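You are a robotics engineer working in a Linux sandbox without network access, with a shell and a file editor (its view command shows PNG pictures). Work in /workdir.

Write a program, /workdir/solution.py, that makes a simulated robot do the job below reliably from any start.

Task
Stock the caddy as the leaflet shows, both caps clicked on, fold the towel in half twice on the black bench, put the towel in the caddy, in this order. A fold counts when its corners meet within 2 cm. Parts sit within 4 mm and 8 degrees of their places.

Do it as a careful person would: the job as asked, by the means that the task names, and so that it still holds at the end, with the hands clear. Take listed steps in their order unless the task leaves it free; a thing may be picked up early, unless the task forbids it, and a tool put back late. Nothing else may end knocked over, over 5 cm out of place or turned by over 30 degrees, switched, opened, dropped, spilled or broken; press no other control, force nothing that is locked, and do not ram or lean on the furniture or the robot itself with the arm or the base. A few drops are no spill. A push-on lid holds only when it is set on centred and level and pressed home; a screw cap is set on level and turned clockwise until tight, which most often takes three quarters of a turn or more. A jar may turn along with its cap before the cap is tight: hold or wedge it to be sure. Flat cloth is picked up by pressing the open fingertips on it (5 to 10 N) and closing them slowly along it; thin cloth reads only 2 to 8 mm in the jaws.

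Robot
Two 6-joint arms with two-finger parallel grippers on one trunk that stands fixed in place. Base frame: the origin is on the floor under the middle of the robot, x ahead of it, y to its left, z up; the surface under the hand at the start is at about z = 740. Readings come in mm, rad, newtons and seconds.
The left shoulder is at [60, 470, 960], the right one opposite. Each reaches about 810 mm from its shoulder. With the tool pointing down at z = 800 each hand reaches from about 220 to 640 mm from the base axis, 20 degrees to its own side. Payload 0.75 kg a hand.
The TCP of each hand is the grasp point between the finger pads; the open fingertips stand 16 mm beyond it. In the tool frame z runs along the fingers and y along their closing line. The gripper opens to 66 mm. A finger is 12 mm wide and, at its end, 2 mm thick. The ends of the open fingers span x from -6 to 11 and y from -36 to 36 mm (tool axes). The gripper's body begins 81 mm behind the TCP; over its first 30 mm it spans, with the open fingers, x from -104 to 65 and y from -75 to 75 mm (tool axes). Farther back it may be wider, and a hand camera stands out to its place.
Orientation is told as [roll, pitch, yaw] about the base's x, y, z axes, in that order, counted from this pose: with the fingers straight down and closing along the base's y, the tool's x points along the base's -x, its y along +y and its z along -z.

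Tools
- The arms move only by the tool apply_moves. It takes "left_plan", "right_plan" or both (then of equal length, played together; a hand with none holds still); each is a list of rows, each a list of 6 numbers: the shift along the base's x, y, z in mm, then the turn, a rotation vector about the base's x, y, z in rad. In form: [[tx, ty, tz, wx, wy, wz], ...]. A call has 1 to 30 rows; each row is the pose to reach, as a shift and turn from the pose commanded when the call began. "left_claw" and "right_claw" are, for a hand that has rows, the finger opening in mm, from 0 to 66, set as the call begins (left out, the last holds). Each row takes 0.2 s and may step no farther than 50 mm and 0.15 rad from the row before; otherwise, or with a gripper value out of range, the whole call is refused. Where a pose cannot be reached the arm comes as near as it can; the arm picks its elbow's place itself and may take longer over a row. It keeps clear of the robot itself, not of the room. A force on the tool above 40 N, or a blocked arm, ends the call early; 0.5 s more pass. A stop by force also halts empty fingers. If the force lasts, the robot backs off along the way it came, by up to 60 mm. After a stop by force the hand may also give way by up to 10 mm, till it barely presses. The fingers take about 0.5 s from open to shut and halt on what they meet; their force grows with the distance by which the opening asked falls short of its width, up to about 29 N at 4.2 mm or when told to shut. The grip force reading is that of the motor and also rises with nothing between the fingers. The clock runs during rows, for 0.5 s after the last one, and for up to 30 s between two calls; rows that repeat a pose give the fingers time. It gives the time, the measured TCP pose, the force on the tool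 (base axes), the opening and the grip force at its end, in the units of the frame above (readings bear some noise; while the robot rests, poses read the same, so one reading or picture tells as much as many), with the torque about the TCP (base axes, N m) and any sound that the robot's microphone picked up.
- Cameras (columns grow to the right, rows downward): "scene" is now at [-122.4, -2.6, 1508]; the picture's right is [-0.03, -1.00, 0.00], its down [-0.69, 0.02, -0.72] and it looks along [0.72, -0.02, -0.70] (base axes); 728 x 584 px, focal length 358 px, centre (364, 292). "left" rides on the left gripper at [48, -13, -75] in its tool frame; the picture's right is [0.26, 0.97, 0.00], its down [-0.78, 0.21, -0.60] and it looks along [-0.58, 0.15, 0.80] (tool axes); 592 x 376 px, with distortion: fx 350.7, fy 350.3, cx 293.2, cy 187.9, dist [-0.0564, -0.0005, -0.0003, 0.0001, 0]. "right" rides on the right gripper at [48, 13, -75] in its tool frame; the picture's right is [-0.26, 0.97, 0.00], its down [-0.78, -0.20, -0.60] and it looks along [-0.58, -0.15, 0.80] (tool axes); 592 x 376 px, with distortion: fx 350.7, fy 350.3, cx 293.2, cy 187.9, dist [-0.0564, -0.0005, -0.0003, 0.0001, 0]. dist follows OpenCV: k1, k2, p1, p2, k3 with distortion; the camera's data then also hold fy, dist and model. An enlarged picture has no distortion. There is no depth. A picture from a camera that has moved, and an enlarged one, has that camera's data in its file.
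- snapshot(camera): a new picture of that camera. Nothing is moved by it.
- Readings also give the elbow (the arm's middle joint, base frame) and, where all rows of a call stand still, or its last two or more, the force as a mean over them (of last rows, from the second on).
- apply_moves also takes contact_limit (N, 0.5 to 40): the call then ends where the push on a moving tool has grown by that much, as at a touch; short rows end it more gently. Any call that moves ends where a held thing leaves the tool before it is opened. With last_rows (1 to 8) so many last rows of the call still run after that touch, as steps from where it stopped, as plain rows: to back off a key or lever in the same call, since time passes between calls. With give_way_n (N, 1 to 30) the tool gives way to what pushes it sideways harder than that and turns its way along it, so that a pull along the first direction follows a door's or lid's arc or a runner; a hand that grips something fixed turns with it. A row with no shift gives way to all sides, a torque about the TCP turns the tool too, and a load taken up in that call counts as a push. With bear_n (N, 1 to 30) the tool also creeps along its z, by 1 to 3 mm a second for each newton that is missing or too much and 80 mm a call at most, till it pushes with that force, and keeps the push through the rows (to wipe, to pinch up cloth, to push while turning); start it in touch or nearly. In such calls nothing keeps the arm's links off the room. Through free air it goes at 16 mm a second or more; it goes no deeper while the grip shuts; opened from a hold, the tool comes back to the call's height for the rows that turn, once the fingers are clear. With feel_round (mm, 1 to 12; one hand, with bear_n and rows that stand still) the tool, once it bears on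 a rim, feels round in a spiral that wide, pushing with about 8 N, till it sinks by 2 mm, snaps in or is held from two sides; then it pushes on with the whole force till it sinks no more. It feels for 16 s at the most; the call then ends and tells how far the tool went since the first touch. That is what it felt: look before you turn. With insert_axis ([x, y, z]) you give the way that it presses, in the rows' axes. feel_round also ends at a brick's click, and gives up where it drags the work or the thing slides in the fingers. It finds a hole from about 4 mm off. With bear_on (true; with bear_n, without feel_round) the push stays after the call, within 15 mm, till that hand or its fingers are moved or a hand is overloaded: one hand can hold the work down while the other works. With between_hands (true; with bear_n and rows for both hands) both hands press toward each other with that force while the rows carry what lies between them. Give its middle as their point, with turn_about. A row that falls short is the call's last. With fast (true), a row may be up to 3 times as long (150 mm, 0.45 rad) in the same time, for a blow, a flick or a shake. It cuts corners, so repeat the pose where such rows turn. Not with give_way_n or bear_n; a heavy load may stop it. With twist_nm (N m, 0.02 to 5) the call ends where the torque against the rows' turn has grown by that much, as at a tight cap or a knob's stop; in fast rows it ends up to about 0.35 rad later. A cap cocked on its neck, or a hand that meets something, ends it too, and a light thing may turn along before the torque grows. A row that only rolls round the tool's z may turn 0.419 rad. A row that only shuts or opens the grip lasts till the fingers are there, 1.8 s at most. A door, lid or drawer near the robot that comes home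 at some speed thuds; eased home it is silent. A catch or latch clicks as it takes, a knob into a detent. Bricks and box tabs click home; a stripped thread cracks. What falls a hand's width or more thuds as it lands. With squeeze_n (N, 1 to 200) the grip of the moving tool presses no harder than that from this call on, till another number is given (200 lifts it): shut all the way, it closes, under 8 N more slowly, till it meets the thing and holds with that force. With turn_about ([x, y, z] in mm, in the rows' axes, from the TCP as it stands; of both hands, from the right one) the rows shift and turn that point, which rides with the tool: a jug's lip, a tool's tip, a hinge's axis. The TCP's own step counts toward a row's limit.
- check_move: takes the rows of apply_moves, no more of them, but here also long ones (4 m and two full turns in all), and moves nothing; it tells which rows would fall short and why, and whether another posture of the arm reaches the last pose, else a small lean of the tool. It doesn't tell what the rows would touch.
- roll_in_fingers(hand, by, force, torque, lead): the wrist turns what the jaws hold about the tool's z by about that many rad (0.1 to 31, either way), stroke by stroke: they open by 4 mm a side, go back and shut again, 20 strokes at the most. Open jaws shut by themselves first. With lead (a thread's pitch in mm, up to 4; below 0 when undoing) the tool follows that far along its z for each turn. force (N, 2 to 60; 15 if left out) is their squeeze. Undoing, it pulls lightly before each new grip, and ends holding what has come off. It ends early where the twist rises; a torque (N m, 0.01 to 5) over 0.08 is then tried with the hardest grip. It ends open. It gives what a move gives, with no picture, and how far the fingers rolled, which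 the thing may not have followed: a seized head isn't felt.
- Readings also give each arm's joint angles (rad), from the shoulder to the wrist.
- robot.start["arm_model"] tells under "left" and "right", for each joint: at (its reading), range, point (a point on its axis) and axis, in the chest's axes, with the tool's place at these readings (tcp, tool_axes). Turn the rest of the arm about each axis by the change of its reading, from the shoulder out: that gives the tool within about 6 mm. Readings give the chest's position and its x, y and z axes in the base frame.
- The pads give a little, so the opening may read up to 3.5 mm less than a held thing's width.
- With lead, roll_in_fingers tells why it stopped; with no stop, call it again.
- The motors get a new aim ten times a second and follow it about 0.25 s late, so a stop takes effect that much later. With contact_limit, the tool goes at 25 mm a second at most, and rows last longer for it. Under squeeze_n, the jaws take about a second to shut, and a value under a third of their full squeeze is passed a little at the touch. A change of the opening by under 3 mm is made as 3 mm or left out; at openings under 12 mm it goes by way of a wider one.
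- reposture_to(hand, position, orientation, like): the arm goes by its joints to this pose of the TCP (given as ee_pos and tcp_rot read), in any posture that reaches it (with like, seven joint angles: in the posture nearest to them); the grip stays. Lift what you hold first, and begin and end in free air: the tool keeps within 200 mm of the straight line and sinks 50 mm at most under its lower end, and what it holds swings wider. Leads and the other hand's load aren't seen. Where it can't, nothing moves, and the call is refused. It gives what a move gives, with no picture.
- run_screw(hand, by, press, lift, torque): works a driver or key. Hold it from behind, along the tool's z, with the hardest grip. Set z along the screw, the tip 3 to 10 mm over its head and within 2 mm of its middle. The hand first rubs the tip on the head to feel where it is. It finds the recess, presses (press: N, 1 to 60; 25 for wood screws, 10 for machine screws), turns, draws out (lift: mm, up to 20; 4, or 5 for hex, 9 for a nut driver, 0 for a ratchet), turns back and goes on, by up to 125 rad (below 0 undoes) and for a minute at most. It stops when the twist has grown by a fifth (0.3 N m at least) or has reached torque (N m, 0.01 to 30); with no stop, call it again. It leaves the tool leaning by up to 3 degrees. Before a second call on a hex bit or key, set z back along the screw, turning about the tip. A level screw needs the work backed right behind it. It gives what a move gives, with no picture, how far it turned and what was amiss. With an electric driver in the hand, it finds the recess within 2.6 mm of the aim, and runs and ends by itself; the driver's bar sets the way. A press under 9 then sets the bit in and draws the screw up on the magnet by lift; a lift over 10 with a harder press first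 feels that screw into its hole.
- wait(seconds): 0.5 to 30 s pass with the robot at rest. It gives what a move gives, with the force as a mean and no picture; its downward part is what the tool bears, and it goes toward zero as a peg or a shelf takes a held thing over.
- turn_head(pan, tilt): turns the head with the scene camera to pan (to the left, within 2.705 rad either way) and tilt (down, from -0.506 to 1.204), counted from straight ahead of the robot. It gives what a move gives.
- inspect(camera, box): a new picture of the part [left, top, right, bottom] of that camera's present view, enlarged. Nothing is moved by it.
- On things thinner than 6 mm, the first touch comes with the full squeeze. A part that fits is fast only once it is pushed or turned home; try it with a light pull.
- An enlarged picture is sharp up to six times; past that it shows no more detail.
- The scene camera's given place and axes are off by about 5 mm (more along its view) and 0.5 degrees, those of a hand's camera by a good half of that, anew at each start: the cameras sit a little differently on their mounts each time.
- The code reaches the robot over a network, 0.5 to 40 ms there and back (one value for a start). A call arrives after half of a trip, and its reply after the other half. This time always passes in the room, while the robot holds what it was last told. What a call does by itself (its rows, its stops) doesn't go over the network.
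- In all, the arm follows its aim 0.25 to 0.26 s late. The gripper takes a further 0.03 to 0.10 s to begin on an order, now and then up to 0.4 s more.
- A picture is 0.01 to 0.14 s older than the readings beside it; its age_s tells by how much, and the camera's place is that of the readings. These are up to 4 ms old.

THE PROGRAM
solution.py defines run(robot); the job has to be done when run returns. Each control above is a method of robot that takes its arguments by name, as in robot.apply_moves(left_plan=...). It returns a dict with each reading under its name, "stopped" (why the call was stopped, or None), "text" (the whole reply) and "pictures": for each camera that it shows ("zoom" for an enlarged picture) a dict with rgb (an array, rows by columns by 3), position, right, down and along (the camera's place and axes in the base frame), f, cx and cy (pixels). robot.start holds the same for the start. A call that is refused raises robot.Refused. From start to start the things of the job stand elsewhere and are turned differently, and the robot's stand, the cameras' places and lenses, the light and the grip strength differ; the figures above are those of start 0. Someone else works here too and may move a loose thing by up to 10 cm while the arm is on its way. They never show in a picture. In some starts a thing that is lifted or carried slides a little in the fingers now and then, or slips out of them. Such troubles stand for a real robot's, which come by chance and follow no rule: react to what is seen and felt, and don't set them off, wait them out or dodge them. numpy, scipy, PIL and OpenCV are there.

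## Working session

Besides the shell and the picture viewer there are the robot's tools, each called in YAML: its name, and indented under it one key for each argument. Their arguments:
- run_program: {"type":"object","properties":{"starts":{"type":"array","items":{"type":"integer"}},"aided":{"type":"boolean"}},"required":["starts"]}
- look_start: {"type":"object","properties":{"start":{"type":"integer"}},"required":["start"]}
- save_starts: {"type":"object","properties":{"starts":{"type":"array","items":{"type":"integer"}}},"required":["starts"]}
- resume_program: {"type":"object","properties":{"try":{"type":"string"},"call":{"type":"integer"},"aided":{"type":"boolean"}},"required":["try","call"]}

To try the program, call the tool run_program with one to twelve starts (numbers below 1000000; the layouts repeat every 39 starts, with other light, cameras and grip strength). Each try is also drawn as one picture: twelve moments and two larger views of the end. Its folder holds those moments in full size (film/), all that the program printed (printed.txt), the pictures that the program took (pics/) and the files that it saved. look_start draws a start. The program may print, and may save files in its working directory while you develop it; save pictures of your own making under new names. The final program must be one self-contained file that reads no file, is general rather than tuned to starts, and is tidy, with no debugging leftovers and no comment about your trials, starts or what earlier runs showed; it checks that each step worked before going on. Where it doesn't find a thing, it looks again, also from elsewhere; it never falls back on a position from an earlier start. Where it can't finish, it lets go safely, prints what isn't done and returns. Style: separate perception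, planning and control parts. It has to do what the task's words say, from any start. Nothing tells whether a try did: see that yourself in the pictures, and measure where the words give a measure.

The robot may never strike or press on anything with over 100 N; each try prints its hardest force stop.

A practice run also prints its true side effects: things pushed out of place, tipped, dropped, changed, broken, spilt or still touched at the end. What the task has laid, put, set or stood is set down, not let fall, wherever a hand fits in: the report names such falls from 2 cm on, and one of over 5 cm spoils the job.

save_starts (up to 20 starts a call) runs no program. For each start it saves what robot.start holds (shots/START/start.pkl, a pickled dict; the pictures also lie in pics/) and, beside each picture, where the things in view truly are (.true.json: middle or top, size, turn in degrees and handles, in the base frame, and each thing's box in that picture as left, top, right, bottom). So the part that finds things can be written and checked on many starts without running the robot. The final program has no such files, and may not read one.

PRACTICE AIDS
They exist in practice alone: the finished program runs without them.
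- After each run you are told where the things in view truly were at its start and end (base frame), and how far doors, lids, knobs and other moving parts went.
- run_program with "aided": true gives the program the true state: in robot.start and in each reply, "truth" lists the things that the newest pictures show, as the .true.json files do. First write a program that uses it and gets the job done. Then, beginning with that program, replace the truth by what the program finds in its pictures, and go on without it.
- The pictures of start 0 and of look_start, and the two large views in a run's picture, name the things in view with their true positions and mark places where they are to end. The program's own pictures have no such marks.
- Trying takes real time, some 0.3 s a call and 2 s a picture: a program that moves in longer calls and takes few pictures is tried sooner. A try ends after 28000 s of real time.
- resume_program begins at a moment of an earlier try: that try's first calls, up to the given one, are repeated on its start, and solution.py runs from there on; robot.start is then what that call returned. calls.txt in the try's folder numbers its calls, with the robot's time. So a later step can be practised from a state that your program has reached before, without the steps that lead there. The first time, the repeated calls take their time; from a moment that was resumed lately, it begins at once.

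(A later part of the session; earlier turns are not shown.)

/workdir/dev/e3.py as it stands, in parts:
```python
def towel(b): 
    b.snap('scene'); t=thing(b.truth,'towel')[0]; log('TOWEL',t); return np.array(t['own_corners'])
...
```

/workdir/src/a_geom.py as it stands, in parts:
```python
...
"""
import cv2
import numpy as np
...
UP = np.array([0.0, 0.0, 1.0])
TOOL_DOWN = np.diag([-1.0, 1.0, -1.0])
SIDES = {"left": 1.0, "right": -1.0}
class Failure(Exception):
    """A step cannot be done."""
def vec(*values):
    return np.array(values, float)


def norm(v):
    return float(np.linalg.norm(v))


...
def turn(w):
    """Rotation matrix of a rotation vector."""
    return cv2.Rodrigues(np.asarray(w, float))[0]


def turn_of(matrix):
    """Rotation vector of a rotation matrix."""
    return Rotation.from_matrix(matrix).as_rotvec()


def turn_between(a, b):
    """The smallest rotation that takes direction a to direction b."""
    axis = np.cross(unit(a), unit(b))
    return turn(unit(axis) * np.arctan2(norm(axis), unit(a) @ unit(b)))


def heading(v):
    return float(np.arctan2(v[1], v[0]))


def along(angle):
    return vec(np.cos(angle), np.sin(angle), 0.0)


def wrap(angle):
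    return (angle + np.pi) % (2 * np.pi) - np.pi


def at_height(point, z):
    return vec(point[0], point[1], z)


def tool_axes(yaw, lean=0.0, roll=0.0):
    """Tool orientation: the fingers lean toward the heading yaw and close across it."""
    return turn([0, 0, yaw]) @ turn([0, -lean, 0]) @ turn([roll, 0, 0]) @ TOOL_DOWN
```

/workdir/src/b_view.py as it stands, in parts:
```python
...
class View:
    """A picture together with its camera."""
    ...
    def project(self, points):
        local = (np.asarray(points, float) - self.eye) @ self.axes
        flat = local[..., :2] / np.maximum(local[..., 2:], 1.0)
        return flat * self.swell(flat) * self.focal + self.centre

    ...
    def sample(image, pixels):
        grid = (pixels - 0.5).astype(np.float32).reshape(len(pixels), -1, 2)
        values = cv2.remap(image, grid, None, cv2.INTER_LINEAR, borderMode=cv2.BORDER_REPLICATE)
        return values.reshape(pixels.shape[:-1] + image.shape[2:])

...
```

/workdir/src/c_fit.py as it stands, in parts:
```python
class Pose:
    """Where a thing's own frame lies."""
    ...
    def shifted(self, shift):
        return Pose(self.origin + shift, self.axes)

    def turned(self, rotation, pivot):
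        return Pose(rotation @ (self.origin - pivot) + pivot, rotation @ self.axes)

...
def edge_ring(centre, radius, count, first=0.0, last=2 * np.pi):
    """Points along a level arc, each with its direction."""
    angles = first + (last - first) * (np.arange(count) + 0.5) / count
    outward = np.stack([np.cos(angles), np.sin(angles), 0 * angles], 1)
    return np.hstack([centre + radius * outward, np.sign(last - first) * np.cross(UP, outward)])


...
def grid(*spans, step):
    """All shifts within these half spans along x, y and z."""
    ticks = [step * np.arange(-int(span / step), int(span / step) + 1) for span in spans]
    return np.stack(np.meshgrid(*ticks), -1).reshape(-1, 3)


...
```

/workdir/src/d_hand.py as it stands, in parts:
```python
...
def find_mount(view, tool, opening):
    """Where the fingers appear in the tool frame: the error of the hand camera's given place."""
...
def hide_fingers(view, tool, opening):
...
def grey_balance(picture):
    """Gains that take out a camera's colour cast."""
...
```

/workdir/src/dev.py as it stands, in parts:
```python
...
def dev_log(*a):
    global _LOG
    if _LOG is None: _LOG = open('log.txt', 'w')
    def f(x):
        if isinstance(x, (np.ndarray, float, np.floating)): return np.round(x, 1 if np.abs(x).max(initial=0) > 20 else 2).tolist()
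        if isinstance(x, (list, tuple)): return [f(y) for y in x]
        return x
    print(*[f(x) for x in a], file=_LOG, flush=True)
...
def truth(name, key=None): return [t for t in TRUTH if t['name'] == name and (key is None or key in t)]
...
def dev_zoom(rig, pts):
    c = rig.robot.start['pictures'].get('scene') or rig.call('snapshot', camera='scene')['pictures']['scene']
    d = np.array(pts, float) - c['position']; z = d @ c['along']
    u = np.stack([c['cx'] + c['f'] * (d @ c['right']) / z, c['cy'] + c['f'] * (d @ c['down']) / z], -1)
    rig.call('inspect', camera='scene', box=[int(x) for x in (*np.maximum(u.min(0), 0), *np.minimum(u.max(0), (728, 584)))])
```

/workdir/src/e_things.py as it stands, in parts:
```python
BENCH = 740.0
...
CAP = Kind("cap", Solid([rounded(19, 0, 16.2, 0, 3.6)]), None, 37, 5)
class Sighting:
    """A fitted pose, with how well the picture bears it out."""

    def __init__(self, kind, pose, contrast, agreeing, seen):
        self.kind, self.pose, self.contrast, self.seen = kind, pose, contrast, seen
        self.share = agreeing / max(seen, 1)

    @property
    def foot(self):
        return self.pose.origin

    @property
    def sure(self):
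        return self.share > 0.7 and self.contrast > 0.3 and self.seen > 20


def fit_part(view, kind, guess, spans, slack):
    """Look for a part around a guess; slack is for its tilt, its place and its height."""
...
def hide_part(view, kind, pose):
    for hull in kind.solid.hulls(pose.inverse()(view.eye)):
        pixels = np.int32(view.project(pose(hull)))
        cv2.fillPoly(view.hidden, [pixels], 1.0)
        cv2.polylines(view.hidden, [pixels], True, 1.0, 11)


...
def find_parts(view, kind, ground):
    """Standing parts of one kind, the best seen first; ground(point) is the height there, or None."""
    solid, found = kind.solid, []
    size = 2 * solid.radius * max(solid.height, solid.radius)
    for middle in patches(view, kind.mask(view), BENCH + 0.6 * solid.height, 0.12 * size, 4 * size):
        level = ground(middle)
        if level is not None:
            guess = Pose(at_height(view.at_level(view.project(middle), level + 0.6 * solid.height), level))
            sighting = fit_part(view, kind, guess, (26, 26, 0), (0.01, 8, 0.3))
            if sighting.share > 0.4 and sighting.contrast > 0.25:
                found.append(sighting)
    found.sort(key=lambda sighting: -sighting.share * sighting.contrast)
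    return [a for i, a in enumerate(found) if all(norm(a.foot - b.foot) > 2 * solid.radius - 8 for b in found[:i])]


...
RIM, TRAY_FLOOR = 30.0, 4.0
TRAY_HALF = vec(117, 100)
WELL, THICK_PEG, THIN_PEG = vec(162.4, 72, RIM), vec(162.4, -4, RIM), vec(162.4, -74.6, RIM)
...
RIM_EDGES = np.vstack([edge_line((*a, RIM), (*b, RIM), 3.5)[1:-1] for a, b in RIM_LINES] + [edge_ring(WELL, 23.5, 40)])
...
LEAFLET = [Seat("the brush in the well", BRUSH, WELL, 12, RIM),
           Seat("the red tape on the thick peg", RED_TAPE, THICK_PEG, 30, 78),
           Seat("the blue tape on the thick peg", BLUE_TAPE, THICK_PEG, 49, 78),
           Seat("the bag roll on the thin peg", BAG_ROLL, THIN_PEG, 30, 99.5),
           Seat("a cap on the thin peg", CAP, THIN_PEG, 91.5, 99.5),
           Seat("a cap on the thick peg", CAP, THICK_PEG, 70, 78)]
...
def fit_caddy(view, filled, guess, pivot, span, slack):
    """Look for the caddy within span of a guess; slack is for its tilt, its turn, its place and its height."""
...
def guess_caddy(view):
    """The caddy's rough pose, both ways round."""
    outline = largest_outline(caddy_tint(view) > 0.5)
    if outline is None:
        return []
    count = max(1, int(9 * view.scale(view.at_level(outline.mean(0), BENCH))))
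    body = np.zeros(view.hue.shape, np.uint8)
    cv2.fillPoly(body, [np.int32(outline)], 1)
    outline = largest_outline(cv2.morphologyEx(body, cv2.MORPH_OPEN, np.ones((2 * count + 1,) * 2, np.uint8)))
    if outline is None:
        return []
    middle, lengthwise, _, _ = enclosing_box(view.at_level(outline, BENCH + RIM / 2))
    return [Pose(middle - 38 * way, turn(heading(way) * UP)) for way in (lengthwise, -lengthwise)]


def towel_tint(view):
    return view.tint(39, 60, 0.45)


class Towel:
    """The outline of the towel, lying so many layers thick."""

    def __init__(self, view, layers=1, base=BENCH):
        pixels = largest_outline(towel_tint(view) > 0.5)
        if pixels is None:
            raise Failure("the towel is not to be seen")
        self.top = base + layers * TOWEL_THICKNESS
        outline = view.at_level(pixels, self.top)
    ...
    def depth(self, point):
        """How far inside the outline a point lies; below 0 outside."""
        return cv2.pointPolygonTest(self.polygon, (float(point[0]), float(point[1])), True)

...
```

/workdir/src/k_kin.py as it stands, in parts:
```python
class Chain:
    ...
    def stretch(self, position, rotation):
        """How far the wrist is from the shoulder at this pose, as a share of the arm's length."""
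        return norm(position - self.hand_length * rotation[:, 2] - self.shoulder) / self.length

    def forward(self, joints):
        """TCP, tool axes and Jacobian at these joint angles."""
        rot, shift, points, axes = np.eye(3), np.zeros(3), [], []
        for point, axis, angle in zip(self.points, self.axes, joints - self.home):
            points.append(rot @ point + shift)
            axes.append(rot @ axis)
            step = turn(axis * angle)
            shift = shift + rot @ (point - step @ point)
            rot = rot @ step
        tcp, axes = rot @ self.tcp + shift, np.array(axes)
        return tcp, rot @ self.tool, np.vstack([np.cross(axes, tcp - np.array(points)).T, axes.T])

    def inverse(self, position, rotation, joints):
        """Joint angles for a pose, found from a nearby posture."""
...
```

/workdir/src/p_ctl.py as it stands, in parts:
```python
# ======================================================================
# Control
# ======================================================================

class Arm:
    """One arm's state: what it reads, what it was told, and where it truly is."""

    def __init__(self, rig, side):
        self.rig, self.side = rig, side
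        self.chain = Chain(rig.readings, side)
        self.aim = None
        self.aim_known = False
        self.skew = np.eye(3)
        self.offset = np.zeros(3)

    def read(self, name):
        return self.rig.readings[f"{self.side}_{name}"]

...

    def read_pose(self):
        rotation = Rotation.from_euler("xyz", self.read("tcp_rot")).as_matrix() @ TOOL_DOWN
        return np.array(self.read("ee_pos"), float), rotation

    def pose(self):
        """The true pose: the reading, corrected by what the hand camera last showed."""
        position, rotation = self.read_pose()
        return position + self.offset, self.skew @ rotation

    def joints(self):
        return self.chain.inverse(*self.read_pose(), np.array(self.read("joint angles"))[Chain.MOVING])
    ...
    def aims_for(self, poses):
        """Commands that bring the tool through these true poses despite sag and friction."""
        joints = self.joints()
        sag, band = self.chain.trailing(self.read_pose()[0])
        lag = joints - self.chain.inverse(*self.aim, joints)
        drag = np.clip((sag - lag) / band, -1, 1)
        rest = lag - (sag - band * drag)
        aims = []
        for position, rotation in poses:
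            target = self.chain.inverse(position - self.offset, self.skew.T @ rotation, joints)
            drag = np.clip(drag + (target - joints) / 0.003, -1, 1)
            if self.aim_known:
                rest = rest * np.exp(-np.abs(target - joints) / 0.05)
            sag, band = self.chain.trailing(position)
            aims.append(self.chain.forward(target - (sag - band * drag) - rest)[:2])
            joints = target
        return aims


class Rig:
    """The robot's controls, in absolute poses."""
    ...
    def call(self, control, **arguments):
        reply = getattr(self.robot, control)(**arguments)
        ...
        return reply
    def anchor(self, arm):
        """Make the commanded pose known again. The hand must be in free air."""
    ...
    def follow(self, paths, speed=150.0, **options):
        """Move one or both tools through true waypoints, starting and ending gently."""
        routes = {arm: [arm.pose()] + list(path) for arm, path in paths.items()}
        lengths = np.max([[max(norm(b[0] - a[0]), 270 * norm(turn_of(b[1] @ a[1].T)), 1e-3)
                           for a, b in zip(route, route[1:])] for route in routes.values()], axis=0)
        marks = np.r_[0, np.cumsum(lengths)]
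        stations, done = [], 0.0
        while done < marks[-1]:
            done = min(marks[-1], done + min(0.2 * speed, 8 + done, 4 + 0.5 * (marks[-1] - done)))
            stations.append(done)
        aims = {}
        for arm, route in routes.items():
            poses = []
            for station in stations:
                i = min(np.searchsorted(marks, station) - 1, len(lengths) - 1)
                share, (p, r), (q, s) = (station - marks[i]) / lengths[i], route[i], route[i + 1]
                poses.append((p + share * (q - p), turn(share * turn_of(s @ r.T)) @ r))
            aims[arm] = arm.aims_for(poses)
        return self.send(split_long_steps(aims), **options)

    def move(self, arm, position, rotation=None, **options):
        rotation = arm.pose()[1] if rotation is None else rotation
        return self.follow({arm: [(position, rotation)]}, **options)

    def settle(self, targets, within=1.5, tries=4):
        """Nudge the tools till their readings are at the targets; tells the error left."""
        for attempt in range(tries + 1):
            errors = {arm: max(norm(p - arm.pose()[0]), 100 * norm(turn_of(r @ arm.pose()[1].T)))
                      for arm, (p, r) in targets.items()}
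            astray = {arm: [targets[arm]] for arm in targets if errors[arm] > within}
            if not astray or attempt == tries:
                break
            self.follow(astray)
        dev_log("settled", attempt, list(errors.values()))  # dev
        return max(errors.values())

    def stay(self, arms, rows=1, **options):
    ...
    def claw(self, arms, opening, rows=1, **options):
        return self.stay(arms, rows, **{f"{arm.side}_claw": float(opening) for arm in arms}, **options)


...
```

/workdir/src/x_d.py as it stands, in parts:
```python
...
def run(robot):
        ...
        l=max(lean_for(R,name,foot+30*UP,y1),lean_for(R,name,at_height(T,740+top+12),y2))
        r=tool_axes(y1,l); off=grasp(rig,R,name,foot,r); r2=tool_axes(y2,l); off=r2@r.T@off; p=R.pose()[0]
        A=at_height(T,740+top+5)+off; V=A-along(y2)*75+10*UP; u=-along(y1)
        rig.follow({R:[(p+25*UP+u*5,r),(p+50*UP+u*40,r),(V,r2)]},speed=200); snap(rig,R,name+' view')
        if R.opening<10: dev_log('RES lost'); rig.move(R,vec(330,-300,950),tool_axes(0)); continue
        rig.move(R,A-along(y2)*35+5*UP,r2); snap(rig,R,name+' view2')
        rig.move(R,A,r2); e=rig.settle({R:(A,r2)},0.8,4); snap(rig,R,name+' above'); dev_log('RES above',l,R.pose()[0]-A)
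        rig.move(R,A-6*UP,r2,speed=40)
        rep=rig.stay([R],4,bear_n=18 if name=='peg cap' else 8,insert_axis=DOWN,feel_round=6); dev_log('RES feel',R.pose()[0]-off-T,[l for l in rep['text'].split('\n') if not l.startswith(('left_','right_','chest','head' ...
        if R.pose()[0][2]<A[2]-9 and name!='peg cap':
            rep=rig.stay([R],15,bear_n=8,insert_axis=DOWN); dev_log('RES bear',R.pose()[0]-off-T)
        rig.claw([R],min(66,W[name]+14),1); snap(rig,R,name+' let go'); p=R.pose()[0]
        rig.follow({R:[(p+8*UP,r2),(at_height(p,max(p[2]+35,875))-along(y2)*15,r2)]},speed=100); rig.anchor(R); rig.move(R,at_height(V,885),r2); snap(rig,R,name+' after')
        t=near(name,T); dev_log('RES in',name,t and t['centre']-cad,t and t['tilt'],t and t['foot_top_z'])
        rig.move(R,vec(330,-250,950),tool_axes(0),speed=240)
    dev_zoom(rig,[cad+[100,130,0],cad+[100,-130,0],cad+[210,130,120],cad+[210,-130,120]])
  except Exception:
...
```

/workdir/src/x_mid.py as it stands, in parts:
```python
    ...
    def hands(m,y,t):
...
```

View /workdir/tmp/m.png

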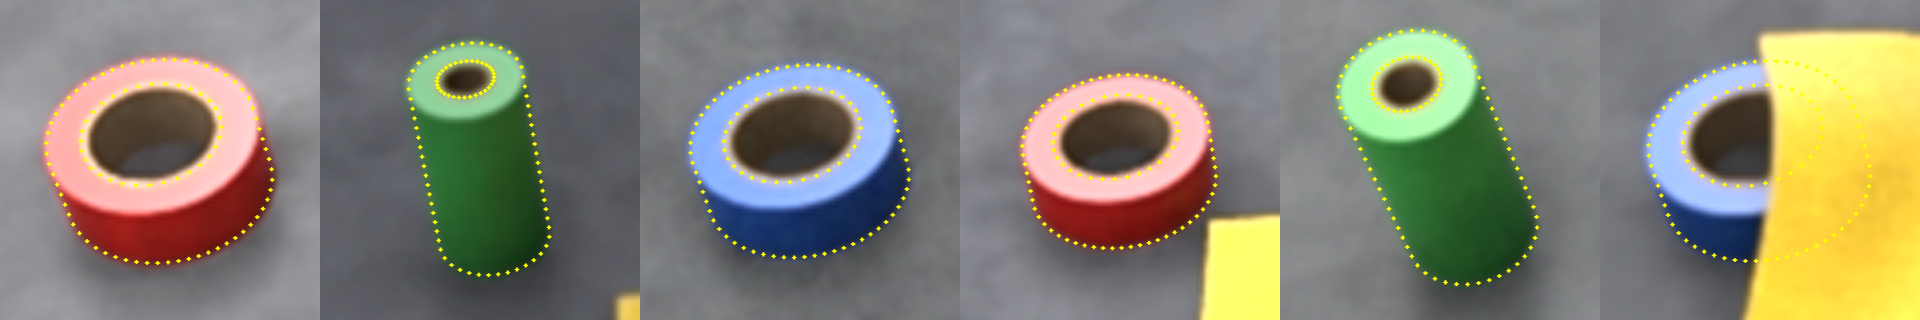

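```bash
cd /workdir && python3 - <<'E'
import re
s=open('src/e_things.py').read()
s=s.replace('''        self.share = agreeing / max(seen, 1)

    @property''','''        self.share = agreeing / max(seen, 1)
        self.quality = self.share * min(contrast, 1.0)
        self.sure = self.share > 0.6 and self.contrast > 0.45 and seen > 20

    @property''',1)
s=s.replace('''    @property
    def sure(self):
        return self.share > 0.7 and self.contrast > 0.3 and self.seen > 20

''','')
s=s.replace("found.sort(key=lambda sighting: -sighting.share * sighting.contrast)","found.sort(key=lambda sighting: -sighting.quality)")
s=s.replace("BENCH + RIM / 2))","BENCH + 0.8 * RIM))")
s=s.replace("        return self.pose.origin\n\n\ndef fit_part","        return self.pose.origin\n\n\ndef fit_part")
s=s.replace('''class Towel:''','''def hide_towel(view):
    view.hidden[cv2.dilate(np.uint8(towel_tint(view) > 0.5), np.ones((9, 9), np.uint8)) > 0] = 1.0


class Towel:''')
open('src/e_things.py','w').write(s)
s=open('src/p_ctl.py').read()
s=s.replace('''    """One arm's state: what it reads, what it was told, and where it truly is."""''','''    """One arm's state: what it reads and what it was told."""''')
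s=s.replace('''        self.skew = np.eye(3)
        self.offset = np.zeros(3)
''','''        self.offset = Offset()
        self.held = None
''')
s=s.replace('''    def pose(self):
        """The true pose: the reading, corrected by what the hand camera last showed."""
        position, rotation = self.read_pose()
        return position + self.offset, self.skew @ rotation

''','').replace('read_pose','pose')
s=s.replace("self.chain.inverse(position - self.offset, self.skew.T @ rotation, joints)","self.chain.inverse(position, rotation, joints)")
s=s.replace("through these true poses","through these poses").replace("through true waypoints","through waypoints")
s=s.replace('''    def move(self, arm, position''','''    def travel(self, paths, speed=240.0, **options):
        """Follow waypoints through free air."""
        reply = self.follow(paths, speed, **options)
        if reply["stopped"]:
            raise Failure(f"a move was cut short ({reply['stopped']})")

    def move(self, arm, position''')
s=s.replace("            self.follow(astray)\n","            self.travel(astray)\n")
open('src/p_ctl.py','w').write(s)
s=open('src/k_kin.py').read()
if '# Planning' not in s:
    s='''# ======================================================================
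# Planning
# ======================================================================

'''+s
s=s.replace('''    def forward(self, joints):''','''    def least_lean(self, point):
        """How far the tool has to lean away from the shoulder to reach a point with ease."""
        leans, offset = np.arange(-0.3, 1.2, 0.02), point - self.shoulder
        wrist = np.hypot(norm(offset[:2]) - self.hand_length * np.sin(leans), offset[2] + self.hand_length * np.cos(leans))
        return min(leans[wrist < 0.95 * self.length], default=np.inf)

    def outward(self, point):
        return heading(point - self.shoulder)

    def forward(self, joints):''')
open('src/k_kin.py','w').write(s)
E
cat > src/f_eyes.py <<'E'
class Eyes:
    """The three cameras, with their colour casts and the hand cameras' mounting errors taken out."""

    def __init__(self, rig):
        self.rig = rig
        pictures = {name: rig.readings.get("pictures", {}).get(name) or self.picture(name) for name in ("scene", *SIDES)}
        self.balance = {name: grey_balance(picture) for name, picture in pictures.items()}
        self.whole = View(pictures["scene"])
        self.mounts = {}

    def picture(self, camera):
        return self.rig.call("snapshot", camera=camera)["pictures"][camera]

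    def scene(self, low, high):
        """The scene camera's view of the box between two corners, enlarged."""
        corners = [(x, y, z) for x in (low[0], high[0]) for y in (low[1], high[1]) for z in (low[2], high[2])]
        pixels = self.whole.project(corners)
        first = np.clip(pixels.min(0), 0, self.whole.size - 40)
        last = np.clip(pixels.max(0), first + 40, self.whole.size)
        picture = self.rig.call("inspect", camera="scene", box=[int(v) for v in (*first, *last)])["pictures"]["zoom"]
        return View(picture, self.balance["scene"])

    def around(self, point, half, height=60.0):
        return self.scene(point - [half, half, 0], point + [half, half, height])

    def hand(self, arm, skew=np.eye(3)):
        """A hand camera's view, the fingers blanked; skew is how the hand is turned from its reading."""
        view = View(self.picture(arm.side), self.balance[arm.side])
        position, rotation = arm.pose()
        read, view.tool = Pose(position, rotation), Pose(position, skew @ rotation)
        if self.mounts.get(arm) is None:
            self.mounts[arm] = find_mount(view, read, arm.opening)
            dev_log("mount", arm.side, self.mounts[arm] and self.mounts[arm].origin)  # dev
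        fix = view.tool @ (self.mounts[arm] or Pose(np.zeros(3))).inverse() @ read.inverse()
        view.eye, view.axes = fix(view.eye), fix.axes @ view.axes
        hide_fingers(view, view.tool, arm.opening)
        return view


class Offset:
    """How far an arm's readings lie from the scene camera's, learned where both have seen a part."""

    def __init__(self):
        self.places, self.shifts = [], []

    def learn(self, seen, read):
        if norm(read - seen) < 45:
            self.places.append(seen)
            self.shifts.append(read - seen)

    def __call__(self, point):
        """A point of the scene camera's, as the arm reads it."""
        if not self.places:
            return point
        shifts = np.array(self.shifts)
        usual = np.linalg.norm(shifts - np.median(shifts, 0), axis=1) < 16
        if not usual.any():
            return point
        places = np.vstack([np.array(self.places)[usual], point])
        kinship = 100 + 64 * np.exp(-np.square(places[:, None] - places).sum(2) / (2 * 350.0 ** 2))
        return point + kinship[-1, :-1] @ np.linalg.solve(kinship[:-1, :-1] + 2 * np.eye(usual.sum()), shifts[usual])


E
cat > src/m_plan.py <<'E'
STAND_FRONT, STAND_TOP = 190.0, 835.0


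def fingertip(rotation):
    """From the TCP to the lowest point between the fingertips."""
    return rotation @ vec(2.5 + 5.5 * np.clip(-6 * rotation[2, 0], -1, 1), 0, 16)


def hand_points(opening):
    """Points on the fingers, the gripper's body and the cameras, in the tool frame."""
    points = []
    for z in (16, 11, 5, -3, -13, -25, -40, -55, -70):
        back, front = np.interp(z, [-70, -55, 16], [-20, -30, -3]), np.interp(z, [-70, -55, -20, 16], [20, 27, 16, 8])
        for y in (opening / 2, opening / 2 + np.interp(z, [-42, 16], [25, 2])):
            points += [(x, side * y, z) for x in (back, (back + front) / 2, front) for side in (-1, 1)]
    points += [(x, y, -81) for x in (-40, -5, 30) for y in range(-75, 76, 25)]
    points += [(x, y, z) for x in (40, 64) for y in (-25, 0, 25) for z in (-72, -98)]
    points += [(x, y, -88) for x in (-104, -75) for y in (-21, 21)]
    return np.array(points, float)


def part_points(kind, foot):
    return foot + edge_ring(np.zeros(3), kind.solid.radius, 12)[:, :3]


class Obstacles:
    """What stands on the bench, as upright posts."""

    def __init__(self):
        self.posts = np.zeros((0, 4))

    def add(self, tops, radius):
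        tops = np.reshape(tops, (-1, 3))
        self.posts = np.vstack([self.posts, np.c_[tops, np.full(len(tops), radius)]])

    def add_part(self, kind, foot):
        for cloud in kind.solid.clouds:
            self.add(foot + cloud[:, 2].max() * UP, np.linalg.norm(cloud[:, :2], axis=1).max())

    def add_caddy(self, pose):
        self.add(pose(RIM_EDGES[::4, :3]), 6.0)
        self.add(pose([WELL, THICK_PEG, THIN_PEG]), 38.0)
        self.add(pose([at_height(THICK_PEG, 88), at_height(THIN_PEG, 110)]), 20.0)

    def add_towel(self, towel, near):
        spots = at_height(near, towel.top) + grid(64, 64, 0, step=4.0)
        self.add([spot for spot in spots if 2 < towel.depth(spot) < 36], 3.0)

    def clearance(self, points):
        """The least distance of these points from the posts and the robot's stand."""
        middle = points.mean(0)[:2]
        span = np.linalg.norm(points[:, :2] - middle, axis=1).max()
        posts = self.posts[np.linalg.norm(self.posts[:, :2] - middle, axis=1) < span + 70]
        points = points[points[:, 2] < STAND_TOP + 40]
        aside = np.linalg.norm(points[:, None, :2] - posts[:, :2], axis=2) - posts[:, 3]
        gaps = np.r_[np.c_[aside.ravel(), (points[:, None, 2] - posts[:, 2]).ravel()],
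                     points[:, ::2] - [STAND_FRONT, STAND_TOP]]
        return float(np.min(np.linalg.norm(np.maximum(gaps, 0), axis=1) + np.minimum(gaps.max(1), 0), initial=30.0))


class Grasp:
    """How the hand stands to a part that it takes; shift moves the grip off the part's middle."""

    def __init__(self, kind, yaw, lean, shift=0.0):
        self.kind, self.yaw, self.lean, self.shift = kind, yaw, lean, shift
        self.rotation = tool_axes(yaw, lean)
        self.opening = min(66.0, kind.width + 16)
        pad = self.rotation @ vec(2, 0, 9 if kind.solid.height < 30 else 4)
        self.offset = at_height(shift * along(yaw) - pad, kind.tips - fingertip(self.rotation)[2])
        self.near = max(20.0, kind.solid.height + 8 - kind.tips)
        self.hover = max(self.near + 15, 76 - kind.tips)

    def tcp(self, foot, rise=0.0):
        """The TCP at a part with this foot, drawn back along the fingers till it is higher by rise."""
        return foot + self.offset + rise * self.rotation[:, 2] / self.rotation[2, 2]

    def clearance(self, foot, obstacles):
        hand = hand_points(self.opening) @ self.rotation.T
        return obstacles.clearance(np.vstack([hand + self.tcp(foot, rise) for rise in (0, 15, 30, 50)]))


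def plan_grasps(chain, kind, foot, obstacles, onward, shifts=(0.0,)):
    """Grasps that are in reach and clear, the best first; onward(lean) is a lean's cost for what follows."""
    outward, options = chain.outward(foot), []
    for lean in np.arange(-8, 21) * 0.05:
        for swing in np.radians(np.arange(-105, 106, 7.5)):
            for shift in shifts:
                cost = abs(lean) + onward(lean) + 0.2 * abs(swing) + 0.03 * abs(shift)
                options.append((cost, outward + swing, lean, shift))
    ranked, best = [], np.inf
    for cost, *shape in sorted(options):
        if cost >= best + 0.4 or cost == np.inf:
            break
        grasp = Grasp(kind, *shape)
        if max(chain.stretch(grasp.tcp(foot, rise), grasp.rotation) for rise in (0, grasp.hover)) < 0.955:
            clearance = grasp.clearance(foot, obstacles)
            if clearance > 2:
                ranked.append((cost + 0.006 * max(0.0, 14 - clearance) ** 2, len(ranked), grasp))
                best = min(ranked)[0]
    return [grasp for _, _, grasp in sorted(ranked)]


class Relay:
    """The spots on the towel where one hand can leave a part for the other."""

    def __init__(self, giver, taker, towel, obstacles):
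        spots = [spot for spot in towel.middle + grid(200, 200, 0, step=12.0) if towel.depth(spot) > 50]
        self.spots = [spot for spot in spots if spot[0] > STAND_FRONT + 90
                      and obstacles.clearance(spot + edge_ring(20 * UP, 45, 10)[:, :3]) > 18]
        self.leans = np.array([[chain.least_lean(spot + 10 * UP) for chain in (giver, taker)] for spot in self.spots])

    def costs(self, lean):
        giving, taking = self.leans.reshape(-1, 2).T
        return np.where(giving <= lean, 1.3 * np.maximum(taking, 0) + 0.05 * np.maximum(giving - lean, taking), np.inf)

    def cost(self, lean):
        return float(np.min(self.costs(lean), initial=np.inf))

    def spot(self, lean):
        return self.spots[int(np.argmin(self.costs(lean)))]


def plan_carry(kind, start, goal, obstacles):
    """The lowest way for a part from one place to another, as waypoints (foot, tool axes).

    start and goal each give the part's foot and the tool's Pose.
    """
    (foot, tool), (end, end_tool) = start, goal
    hand = tool(hand_points(kind.width)) - foot
    swing = turn_of(end_tool.axes @ tool.axes.T)
    lowest = max(foot[2], end[2]) + 18
    for level in np.arange(lowest, BENCH + 140, 10.0):
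        shares = np.linspace(0, 1, 2 + int(norm(end - foot) / 15))
        feet = [at_height(foot + share * (end - foot), level) for share in shares]
        if all(obstacles.clearance(np.vstack([part_points(kind, at), hand @ turn(share * swing).T + at])) > 10
               for at, share in zip(feet, shares)):
            return level
    return BENCH + 140


E
cat > src/q_parts.py <<'E'
DOWN = [0.0, 0.0, -1.0]
PARK = vec(340, 480, 1030)
HAND_SLACK = (0.04, 8, 6)


class Held:
    """A part in the jaws: its kind, and its pose in the tool frame."""

    def __init__(self, kind, pose):
        self.kind, self.pose = kind, pose

    def tcp(self, foot, rotation):
        return foot - rotation @ self.pose.origin

    def upright(self, rotation):
        """These tool axes, tilted so that the part stands upright."""
        return turn_between(rotation @ self.pose.axes[:, 2], UP) @ rotation


class Hands:
    """Taking parts up and setting them down, guided by the hand cameras."""

    def __init__(self, rig, eyes):
        self.rig, self.eyes = rig, eyes

    def rise(self, arm, level):
        """Waypoints that lift the fingertips to a level, if they are below it."""
        position, rotation = arm.pose()
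        short = level - (position + fingertip(rotation))[2]
        if short <= 0:
            return []
        position = position + short * UP
        slack = max(0.0, arm.chain.stretch(position, rotation) - 0.96) * arm.chain.length
        return [(position - slack * along(arm.chain.outward(position)), rotation)]

    def park(self, *arms):
        paths = {arm: self.rise(arm, BENCH + 125) + [(PARK * [1, SIDES[arm.side], 1], TOOL_DOWN)] for arm in arms}
        for arm, path in paths.items():
            if norm(arm.pose()[0] - path[-1][0]) > 25:
                self.rig.travel({arm: path})
            self.rig.anchor(arm)

    def go_over(self, arm, position, rotation, level, **options):
        """Go to a pose from above, the fingertips at this level or higher on the way."""
        over = at_height(position, max(position[2], level - fingertip(rotation)[2]))
        self.rig.travel({arm: self.rise(arm, level) + [(over, rotation), (position, rotation)]}, **options)

    def choose(self, arm, grasps, foot):
        """The first grasp that the robot can take up without meeting itself."""
        for grasp in grasps[:12]:
            rows = [np.r_[grasp.tcp(foot, rise) - arm.aim[0], turn_of(grasp.rotation @ arm.aim[1].T)].tolist()
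                    for rise in (grasp.hover, 0)]
            if foot[0] > STAND_FRONT + 110 or self.rig.can_reach(arm, rows):
                return grasp
        raise Failure("there is no clear way to grip it")

    def look(self, arm, kind, covered):
        view = self.eyes.hand(arm)
        if covered:
            hide_towel(view)
        return view

    def sight(self, arm, kind, foot, covered=False):
        sighting = fit_part(self.look(arm, kind, covered), kind, Pose(foot), (20, 20, 4), HAND_SLACK)
        dev_part("sight", arm, sighting, foot)  # dev
        if not sighting.sure:
            raise Failure(f"the {kind.name} is not where it was")
        return sighting.foot

    def find_below(self, arm, kind, foot, covered):
        """The part nearest to where it is expected, or None."""
        view = self.look(arm, kind, covered)
        guesses = [foot] + [other.foot for other in find_parts(view, kind, lambda point: foot[2])]
        for guess in sorted(guesses, key=lambda guess: norm(guess - foot)):
            sighting = fit_part(view, kind, Pose(guess), (24, 24, 4), HAND_SLACK)
            dev_part("below", arm, sighting, foot)  # dev
            if sighting.sure and norm(sighting.foot - foot) < 130:
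                return at_height(sighting.foot, foot[2] + np.clip(sighting.foot[2] - foot[2], -3, 3))
        raise Failure(f"the {kind.name} is not where it was")

    def reach_for(self, arm, part, plan, level, covered):
        """Bring the open hand to rest just over a part, following it if it is moved."""
        kind, seen = part.kind, part.foot
        for _ in range(4):
            foot = planned = arm.offset(seen)
            grasp = self.choose(arm, plan(seen), foot)
            dev_log("grasp", arm.side, kind.name, seen, "yaw", grasp.yaw, "lean", grasp.lean, "shift", grasp.shift)  # dev
            self.go_over(arm, grasp.tcp(foot, grasp.hover), grasp.rotation, level, **{f"{arm.side}_claw": grasp.opening})
            foot = self.find_below(arm, kind, foot, covered)
            for _ in range(6):
                if norm(foot - planned) > 35:
                    break
                self.rig.travel({arm: [(grasp.tcp(foot, grasp.near), grasp.rotation)]}, 120)
                self.rig.settle({arm: (grasp.tcp(foot, grasp.near), grasp.rotation)}, 2.5, 2)
                before, foot = foot, self.find_below(arm, kind, foot, covered)
                if norm((foot - before)[:2]) < 3.5:
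                    return grasp, foot
            seen = seen + (foot - planned) * [1, 1, 0]
        raise Failure(f"the {kind.name} does not keep still")

    def grip(self, arm, part, plan, level, covered=False):
        """Shut the fingers on a part; plan(foot) gives the grasps to choose from."""
        kind = part.kind
        grasp, foot = self.reach_for(arm, part, plan, level, covered)
        for _ in range(3):
            self.rig.travel({arm: [(grasp.tcp(foot), grasp.rotation)]}, 80)
            self.rig.settle({arm: (grasp.tcp(foot), grasp.rotation)}, 2.0, 1)
            foot = self.sight(arm, kind, foot, covered)
            miss = grasp.tcp(foot) - arm.pose()[0]
            dev_log("miss", miss)  # dev
            if norm(miss) > 14:
                raise Failure(f"the {kind.name} moved away from the fingers")
            if norm(miss[:2]) < 3 and abs(miss[2]) < 2:
                break
        arm.offset.learn(part.foot, foot)
        self.rig.claw([arm], 0, squeeze_n=200)
        if not -9 < arm.opening - kind.width < 4:
            self.rig.claw([arm], grasp.opening)
            raise Failure(f"the fingers did not close on the {kind.name}")
        in_hand = Pose(*arm.pose()).inverse() @ Pose(foot)
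        arm.held = Held(kind, in_hand.shifted([0, -in_hand(kind.tips * UP)[1], 0]))
        return grasp, foot

    def check_hold(self, arm, view):
        """See how the part now sits in the jaws."""
        held = arm.held
        if arm.opening < held.kind.width - 12:
            raise Failure(f"the {held.kind.name} slipped from the fingers")
        sighting = fit_part(view, held.kind, view.tool @ held.pose, (8, 2, 10), (0.06, 4, 4))
        dev_held(arm, view, sighting)  # dev
        if sighting.sure:
            held.pose = view.tool.inverse() @ sighting.pose
        return view.tool @ held.pose

    def carry(self, arm, goal, rotation, obstacles):
        """Lift the held part and carry it, as low as may be, to over a goal."""
        held, tool = arm.held, Pose(*arm.pose())
        foot = tool(held.pose.origin)
        level = plan_carry(held.kind, (foot, tool), (goal, Pose(held.tcp(goal, rotation), rotation)), obstacles)
        dev_log("carry at", level - BENCH)  # dev
        self.rig.travel({arm: [(held.tcp(at_height(foot, level), tool.axes), tool.axes),
                               (held.tcp(at_height(goal, level), rotation), rotation)]}, 180)

    def set_down(self, arm, spot, rotation):
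        """Stand the held part on the spot below and let go; gives where it stands."""
        self.check_hold(arm, self.eyes.hand(arm))
        if (Pose(*arm.pose()) @ arm.held.pose).tilt > 0.12:
            rotation = arm.held.upright(rotation)
        self.rig.travel({arm: [(arm.held.tcp(spot + 10 * UP, rotation), rotation)]}, 100)
        self.rig.move(arm, arm.held.tcp(spot - UP, rotation), rotation, speed=50)
        return self.let_go(arm)

    def let_go(self, arm, skew=np.eye(3)):
        """Open the fingers, centre them about the part and draw them off it; gives where it stands."""
        held, arm.held = arm.held, None
        kind = held.kind
        position, rotation = arm.pose()
        guess = Pose(position + skew @ rotation @ held.pose.origin)
        self.rig.claw([arm], min(66, kind.width + 16))
        view = self.eyes.hand(arm, skew)
        sighting = fit_part(view, kind, guess, (8, 8, 6), HAND_SLACK)
        dev_part("let go", arm, sighting, guess.origin)  # dev
        foot = sighting.foot if sighting.sure else guess.origin
        position = view.tool.origin + view.tool.axes[:, 1] * view.tool.inverse()(foot + kind.tips * UP)[1]
        back = rotation[:, 2] / rotation[2, 2] * 0.5 + UP * 0.5
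        clear = foot[2] + kind.solid.height + 12 - (position + fingertip(rotation))[2]
        self.rig.travel({arm: [(position + 2 * UP, rotation), (position + max(clear, 15) * back, rotation)]}, 80)
        self.rig.anchor(arm)
        return foot if sighting.sure else None


class Stocker:
    """Fills the caddy's seats."""

    def __init__(self, rig, eyes, hands):
        self.rig, self.eyes, self.hands = rig, eyes, hands
        self.filled = []
        self.caddy = self.towel = self.arm = self.helper = None
        self.parts = []
        self.skew = None
        self.caddy_read = self.caddy_then = None

    # ---- looking over the bench

    def bench_view(self):
        return self.eyes.scene(vec(STAND_FRONT, -600, BENCH), vec(860, 600, BENCH + 60))

    def find_caddy(self, view):
        """The caddy's pose as the scene camera sees it."""
        guesses = guess_caddy(view)
        if guesses:
            close = self.eyes.around(guesses[0](38 * along(0)), 190, 100)
            guesses = guess_caddy(close) + [self.caddy] * (self.caddy is not None)
            best = max((fit_caddy(close, self.filled, guess, THICK_PEG / 4, 24, (0.002, 0.06, 10, 0.1))
                        for guess in guesses), key=lambda sighting: sighting.quality, default=None)
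            dev_caddy("scene caddy", best)  # dev
            if best and best.quality > 0.5:
                return best.pose
        raise Failure("the caddy is not to be seen")

    def ground(self, point):
        """The height that a part at this point stands on; None where no part can be."""
        x, y, _ = self.caddy.inverse()(point)
        if min(arm.chain.least_lean(point) for arm in self.rig.arms.values()) > 1.15 or point[0] < STAND_FRONT:
            return None
        if abs(x) < TRAY_HALF[0] and abs(y) < TRAY_HALF[1]:
            return BENCH + TRAY_FLOOR
        if 0 < x < 200 and abs(y) < 108:
            return BENCH + RIM
        if x > 270 and abs(y) < 300:
            return None
        return self.towel.top if self.towel.depth(point) > 20 else BENCH

    def hide_filled(self, view, caddy):
        for seat in self.filled:
            hide_part(view, seat.kind, Pose(caddy(seat.foot)))

    def survey(self):
        """Find the caddy, the towel and the loose parts."""
        self.hands.park(*self.rig.arms.values())
        view = self.bench_view()
        self.towel, self.caddy = Towel(view), self.find_caddy(view)
        self.arm, self.helper = sorted(self.rig.arms.values(), key=lambda arm: norm(arm.chain.shoulder - self.caddy.origin))
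        self.hide_filled(view, self.caddy)
        wanted = [seat.kind for seat in LEAFLET if seat not in self.filled]
        self.candidates = {kind: find_parts(view, kind, self.ground) for kind in set(wanted)}
        self.parts = [part for kind, found in self.candidates.items() for part in found[:wanted.count(kind)]]
        dev_log("survey", *[x for p in self.parts for x in (p.kind.name, p.foot, p.quality)])  # dev

    def pick_out(self, kind):
        """The part of this kind to take next, seen from close; and that view."""
        likely = sorted((part for part in self.parts if part.kind is kind), key=lambda part: self.arm.chain.least_lean(part.foot))
        for rough in likely + [other for other in self.candidates[kind][:5] if other not in likely]:
            view = self.eyes.around(rough.foot, 85)
            part = fit_part(view, kind, rough.pose, (10, 10, 0), (0.01, 8, 0.1))
            dev_part("scene", None, part, rough.foot)  # dev
            if not part.sure and -30 < self.towel.depth(part.foot) < 25:
                bare = copy.deepcopy(view)
                hide_towel(bare)
                part = fit_part(bare, kind, rough.pose, (10, 10, 0), (0.01, 8, 0.1))
                dev_part("scene, bare", None, part, rough.foot)  # dev
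            if part.sure or part.quality > 0.35:
                self.parts = [other for other in self.parts if other is not rough]
                return part, view
        raise Failure(f"the {kind.name} is not to be seen")

    def obstacles(self):
        obstacles = Obstacles()
        obstacles.add_caddy(self.caddy)
        for part in self.parts:
            obstacles.add_part(part.kind, part.foot)
        return obstacles

    def planner(self, arm, kind, onward, towel, shifts=(0.0,)):
        def plan(foot):
            obstacles = self.obstacles()
            if foot[2] < towel.top - 3:
                obstacles.add_towel(towel, foot)
            return plan_grasps(arm.chain, kind, foot, obstacles, onward, shifts)
        return plan

    # ---- bringing a part within reach

    def is_covered(self, part, view):
        """Whether the towel's edge lies on a part."""
        if part.foot[2] > BENCH + 3 or part.kind.solid.height > 30 or self.towel.depth(part.foot) < -45:
            return False
        top = part.foot + edge_ring(part.kind.solid.height * UP, part.kind.solid.radius - 4, 36)[:, :3]
        return view.sample(towel_tint(view), view.project(top)[:, None]).sum() > 1.5

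    def uncover(self, part, view):
        """Draw a part out from under the towel's edge."""
        arm = min(self.rig.arms.values(), key=lambda arm: arm.chain.least_lean(part.foot))
        edge = Towel(view, base=part.foot[2] + part.kind.solid.height)
        plan = self.planner(arm, part.kind, lambda lean: 0.0, edge, (0, -7, 7, -12, 12, -16, 16, -20, 20))
        grasp, foot = self.hands.grip(arm, part, plan, BENCH + 76, covered=True)
        obstacles, radius = self.obstacles(), part.kind.solid.radius
        ways = [55 * along(angle) for angle in np.radians(np.arange(0, 360, 15))]
        way = max(ways, key=lambda way: min(-self.towel.depth(part.foot + way) - radius,
                                            obstacles.clearance(part_points(part.kind, part.foot + way))))
        self.rig.travel({arm: [(arm.pose()[0] + way + UP, grasp.rotation)]}, 40)
        self.hands.let_go(arm)

    def pass_on(self, part):
        """The far hand stands the part on the towel, where the other one can take it."""
        arm = self.helper
        relay = Relay(arm.chain, self.arm.chain, self.towel, self.obstacles())
        grasp, foot = self.hands.grip(arm, part, self.planner(arm, part.kind, relay.cost, self.towel), BENCH + 76)
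        spot = arm.offset(relay.spot(grasp.lean))
        rotation = tool_axes(arm.chain.outward(spot), grasp.lean)
        dev_log("relay", spot, "lean", grasp.lean)  # dev
        self.hands.carry(arm, spot, rotation, self.obstacles())
        stood = self.hands.set_down(arm, spot, rotation)
        self.hands.park(arm)
        if stood is not None:
            seen = fit_part(self.eyes.around(relay.spot(grasp.lean), 85), part.kind, Pose(relay.spot(grasp.lean)),
                            (24, 24, 0), (0.01, 8, 0.1))
            dev_part("scene", None, seen, relay.spot(grasp.lean))  # dev
            if seen.sure:
                arm.offset.learn(seen.foot, stood)

    # ---- putting a part on its seat

    def inspect(self):
        """Look at the caddy with the empty hand; gives that view."""
        arm = self.arm
        guess = self.caddy_by_arm()
        position = guess(at_height(THICK_PEG - [70, 0, 0], 148))
        rotation = tool_axes(arm.chain.outward(position), max(0.1, arm.chain.least_lean(position)))
        self.hands.go_over(arm, position, rotation, BENCH + 125, **{f"{arm.side}_claw": 66.0})
        first = self.skew is None
        skew = np.eye(3) if first else self.skew
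        view = self.eyes.hand(arm, skew)
        sighting = fit_caddy(view, self.filled, guess, THICK_PEG, 36 if first else 24,
                             (0.06, 0.06, 12, 8) if first else (0.02, 0.05, 10, 4))
        dev_caddy("hand caddy", sighting, guess)  # dev
        if sighting.share < 0.65:
            raise Failure("the hand camera does not make out the caddy")
        if first:
            fix = turn(heading(self.caddy.axes[:, 0]) * UP) @ sighting.pose.axes.T
        else:
            fix = turn_between(sighting.pose.axes[:, 2], UP)
        self.skew = fix @ skew
        self.caddy_read = sighting.pose.turned(fix, view.tool.origin)
        self.track_caddy()
        self.caddy_then = self.caddy
        dev_log("skew", np.degrees(turn_of(self.skew)), "caddy", self.caddy_read.origin)  # dev
        return view, sighting.pose

    def track_caddy(self):
        """Follow the caddy with the scene camera, past the hand."""
        view = self.eyes.around(self.caddy(38 * along(0)), 230, 100)
        for span in (12, 110):
            sighting = fit_caddy(view, self.filled, self.caddy, THICK_PEG / 4, span, (0.002, 0.05, 10, 0.1))
            dev_caddy("track", sighting)  # dev
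            if sighting.share > 0.58 and sighting.contrast > 0.65:
                self.caddy = sighting.pose
                return

    def caddy_by_arm(self):
        """The caddy's pose in the stocking arm's readings."""
        if self.caddy_read is None:
            return Pose(self.arm.offset(self.caddy.origin), self.caddy.axes)
        shift = self.caddy(THICK_PEG) - self.caddy_then(THICK_PEG)
        swing = wrap(heading(self.caddy.axes[:, 0]) - heading(self.caddy_then.axes[:, 0]))
        if norm(shift[:2]) < 2 and abs(swing) < 0.015:
            return self.caddy_read
        return self.caddy_read.turned(turn(swing * UP), self.caddy_read(THICK_PEG)).shifted(shift * [1, 1, 0])

    def aim_at(self, seat, caddy, height, rotation):
        """The pose, as the arm reads it, that holds the part upright at this height over its seat."""
        rotation = self.arm.held.upright(rotation)
        return self.arm.held.tcp(caddy(at_height(seat.foot, height)), rotation), self.skew.T @ rotation

    def line_up(self, seat, rotation):
        """Bring the held part over its seat by the hand camera; gives the caddy's pose."""
        arm, caddy = self.arm, self.caddy_by_arm()
        for attempt in range(4):
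            target = self.aim_at(seat, caddy, seat.top + 7, rotation)
            self.rig.travel({arm: [target]}, 100)
            self.rig.settle({arm: target}, 1.0, 3)
            view = self.eyes.hand(arm, self.skew)
            part = self.hands.check_hold(arm, view)
            hide_part(view, seat.kind, part)
            sighting = fit_caddy(view, self.filled, caddy, at_height(seat.foot, seat.top), 8, (0.004, 0.02, 4, 1.5))
            dev_caddy("above", sighting, caddy)  # dev
            if sighting.share > 0.72:
                caddy = sighting.pose
            miss = caddy.inverse()(part.origin) - seat.foot
            dev_log("line up miss", miss, "tilt", np.degrees(part.tilt)); dev_true(seat)  # dev
            if norm(miss[:2]) < 1.3 and part.tilt < 0.04:
                break
        return caddy

    def lower(self, seat, caddy, rotation):
        """Slide the part down onto its seat, feeling for the way where it catches."""
        arm, said = self.arm, ""
        for height in sorted({max(seat.foot[2] - 1, seat.top - depth) for depth in (9, 17, 99)}, reverse=True):
            position, axes = self.aim_at(seat, caddy, height, rotation)
            reply = self.rig.move(arm, position, axes, speed=50)
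            said += reply["text"]
            lag = arm.pose()[0] - position
            dev_log("lower", height, "lag", lag)  # dev
            if lag[2] > 5.5:
                before = arm.pose()[0]
                said += self.rig.stay([arm], 4, bear_n=8, insert_axis=DOWN, feel_round=5)["text"]
                if before[2] - arm.pose()[0][2] < 1.5:
                    raise Failure(f"the {seat.kind.name} does not go on")
                caddy = caddy.shifted((arm.pose()[0] - position) * [1, 1, 0])
        return said

    def click(self, said):
        """Press a cap home."""
        for feel in ({}, {"feel_round": 4}):
            if "snap" not in said:
                said += self.rig.stay([self.arm], 8, bear_n=22, insert_axis=DOWN, **feel)["text"]
        if "snap" not in said:
            raise Failure("the cap does not click")

    def put_in(self, seat, part):
        arm = self.arm
        place = self.caddy(at_height(seat.foot, seat.top + 15))
        least = max(arm.chain.least_lean(place), arm.chain.least_lean(self.caddy(seat.foot) + 15 * UP)) + 0.06
        plan = self.planner(arm, seat.kind, lambda lean: 0.0 if lean >= least else np.inf, self.towel)
        grasp, _ = self.hands.grip(arm, part, plan, BENCH + (76 if part.foot[1] * SIDES[arm.side] < 150 else 125))
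        rotation = tool_axes(arm.chain.outward(place), grasp.lean)
        before = self.caddy_by_arm()(at_height(seat.foot - [85, 0, 0], RIM))
        self.hands.carry(arm, before, rotation, self.obstacles())
        self.hands.check_hold(arm, self.eyes.hand(arm))
        self.track_caddy()
        before = self.caddy_by_arm()(at_height(seat.foot - [70, 0, 0], seat.top + 16))
        self.rig.travel({arm: [(arm.held.tcp(before, rotation), rotation),
                               self.aim_at(seat, self.caddy_by_arm(), seat.top + 16, rotation)]}, 150)
        caddy = self.line_up(seat, rotation)
        said = self.lower(seat, caddy, rotation)
        if seat.kind is CAP:
            self.click(said)
        self.hands.let_go(arm, self.skew)
        dev_true(seat)  # dev

    def is_seated(self, seat):
        self.filled.append(seat)
        try:
            view, caddy = self.inspect()
        finally:
            self.filled.pop()
        sighting = fit_part(view, seat.kind, caddy @ Pose(seat.foot), (4, 4, 8), (0.03, 3, 3))
        placed = caddy.inverse() @ sighting.pose
        miss = placed.origin - seat.foot
        dev_log("RES seated", seat.kind.name[:3], miss, np.degrees(placed.tilt), sighting.share, sighting.contrast)  # dev
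        return sighting.quality > 0.2 and norm(miss[:2]) < 5 and abs(miss[2]) < 4.5

    def advance(self, seat):
        """One step toward filling a seat."""
        self.survey()
        if self.caddy_read is None:
            self.inspect()
            self.hands.park(self.arm)
        part, view = self.pick_out(seat.kind)
        if self.is_covered(part, view):
            self.uncover(part, view)
        elif self.arm.chain.least_lean(part.foot + 10 * UP) > 0.55:
            self.pass_on(part)
        else:
            self.put_in(seat, part)
            if self.is_seated(seat):
                self.filled.append(seat)


E
cat > src/x_p.py <<'E'
def run(robot):
  try:
    rig=Rig(robot); eyes=Eyes(rig); hands=Hands(rig,eyes); st=Stocker(rig,eyes,hands)
    for a in rig.arms.values(): rig.anchor(a)
    st.survey(); dev_leaflet(rig)
    for a in rig.arms.values():
        p=st.towel.middle+st.towel.left*SIDES[a.side]*90-st.towel.ahead*60+130*UP
        rig.travel({a:[(p,tool_axes(a.chain.outward(p)*.5,max(0,a.chain.least_lean(p)+.1)))]}); eyes.hand(a); hands.park(a)
    fails=0
    for seat in LEAFLET:
        for k in range(7):
            if seat in st.filled or fails>5: break
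            try: st.advance(seat)
            except Failure as e:
                fails+=1; dev_log('RES FAIL',rig.calls,seat.kind.name[:3],str(e)[:120]); dev_zoom(rig,[[200,550,740],[200,-550,740],[800,550,800],[800,-550,800]])
                for a in rig.arms.values():
                    if a.held and a.opening>15: dev_log('RES held'); return
                    a.held=None; rig.claw([a],66)
    dev_log('RES done',len(st.filled),rig.readings['time_s'])
  except Exception:
    import traceback; dev_log('RES ERR',traceback.format_exc()[-700:])
E
cat >> src/dev.py <<'E'

NAMES={'brush':'round brush','red tape':'red tape roll','blue tape':'blue tape roll','bag roll':'waste bag roll','cap':'peg cap'}
def dev_near(kind,p):
    T=truth(NAMES[kind.name],'centre')
    if not T: return None,None
    t=min(T,key=lambda t:norm((np.array(t['centre'])-p)[:2])); return at_height(t['centre'],t['centre'][2]-t['size'][2]/2),t['tilt']
def dev_part(tag,arm,s,guess):
    f,tilt=dev_near(s.kind,s.foot)
    dev_log(tag,s.kind.name,s.foot,'d',s.foot-guess,'q',s.share,s.contrast,s.seen,'tilt',round(np.degrees(s.pose.tilt),1),*(('ERR',s.foot-f,tilt) if f is not None else ()))
def dev_held(arm,view,s):
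    p=view.tool.inverse()@s.pose
    dev_log('held',s.kind.name,p.origin,'d',p.origin-arm.held.pose.origin,'dax',np.degrees(p.axes[:,2]-arm.held.pose.axes[:,2]),'q',s.share,s.contrast,s.seen,'true',*dev_near(s.kind,s.foot))
def dev_caddy(tag,s,guess=None):
    if s is None: return
    t=truth('caddy','top')
    dev_log(tag,s.foot,'yaw',round(np.degrees(heading(s.pose.axes[:,0])),1),'tilt',round(np.degrees(s.pose.tilt),1),'q',s.share,s.contrast,s.seen,*(('d',s.pose(THICK_PEG)-guess(THICK_PEG)) if guess else ()),*(('true',t[0]['top'],t[0]['yaw']) if t else ()))
def dev_true(seat):
    t=truth('caddy','top')
    if not t: return
    P=Pose(at_height(t[0]['top'],740),turn(np.radians(t[0]['yaw']+90)*UP)); f,tilt=dev_near(seat.kind,P(seat.foot))
    if f is not None: dev_log('true miss',P.inverse()(f)-seat.foot,tilt)
def dev_leaflet(rig):
    dev_zoom(rig,[[700,-100,740],[700,-600,740],[850,-100,1020],[850,-600,1020]]); dev_log('LEAFLET',rig.calls)
E
sed -i 's/^import cv2$/import copy\n\nimport cv2/' src/a_geom.py
grep -n "check_move" -A6 runs/*/printed.txt 2>/dev/null | head -5; grep -rn "check_move" src dev/*.py | head -5; grep -n "def can_reach" src/*.py
```

```text
src/x_g.py:13:        dev_log('RES',st,p,rig.call('check_move',left_plan=[np.r_[p-L.aim[0],turn_of(r@L.aim[1].T)].tolist()])['text'][:300])
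dev/e4.py:33:                r=b.call('check_move',left_plan=[[d[0],d[1],0,*w],[*d,*w]])
```

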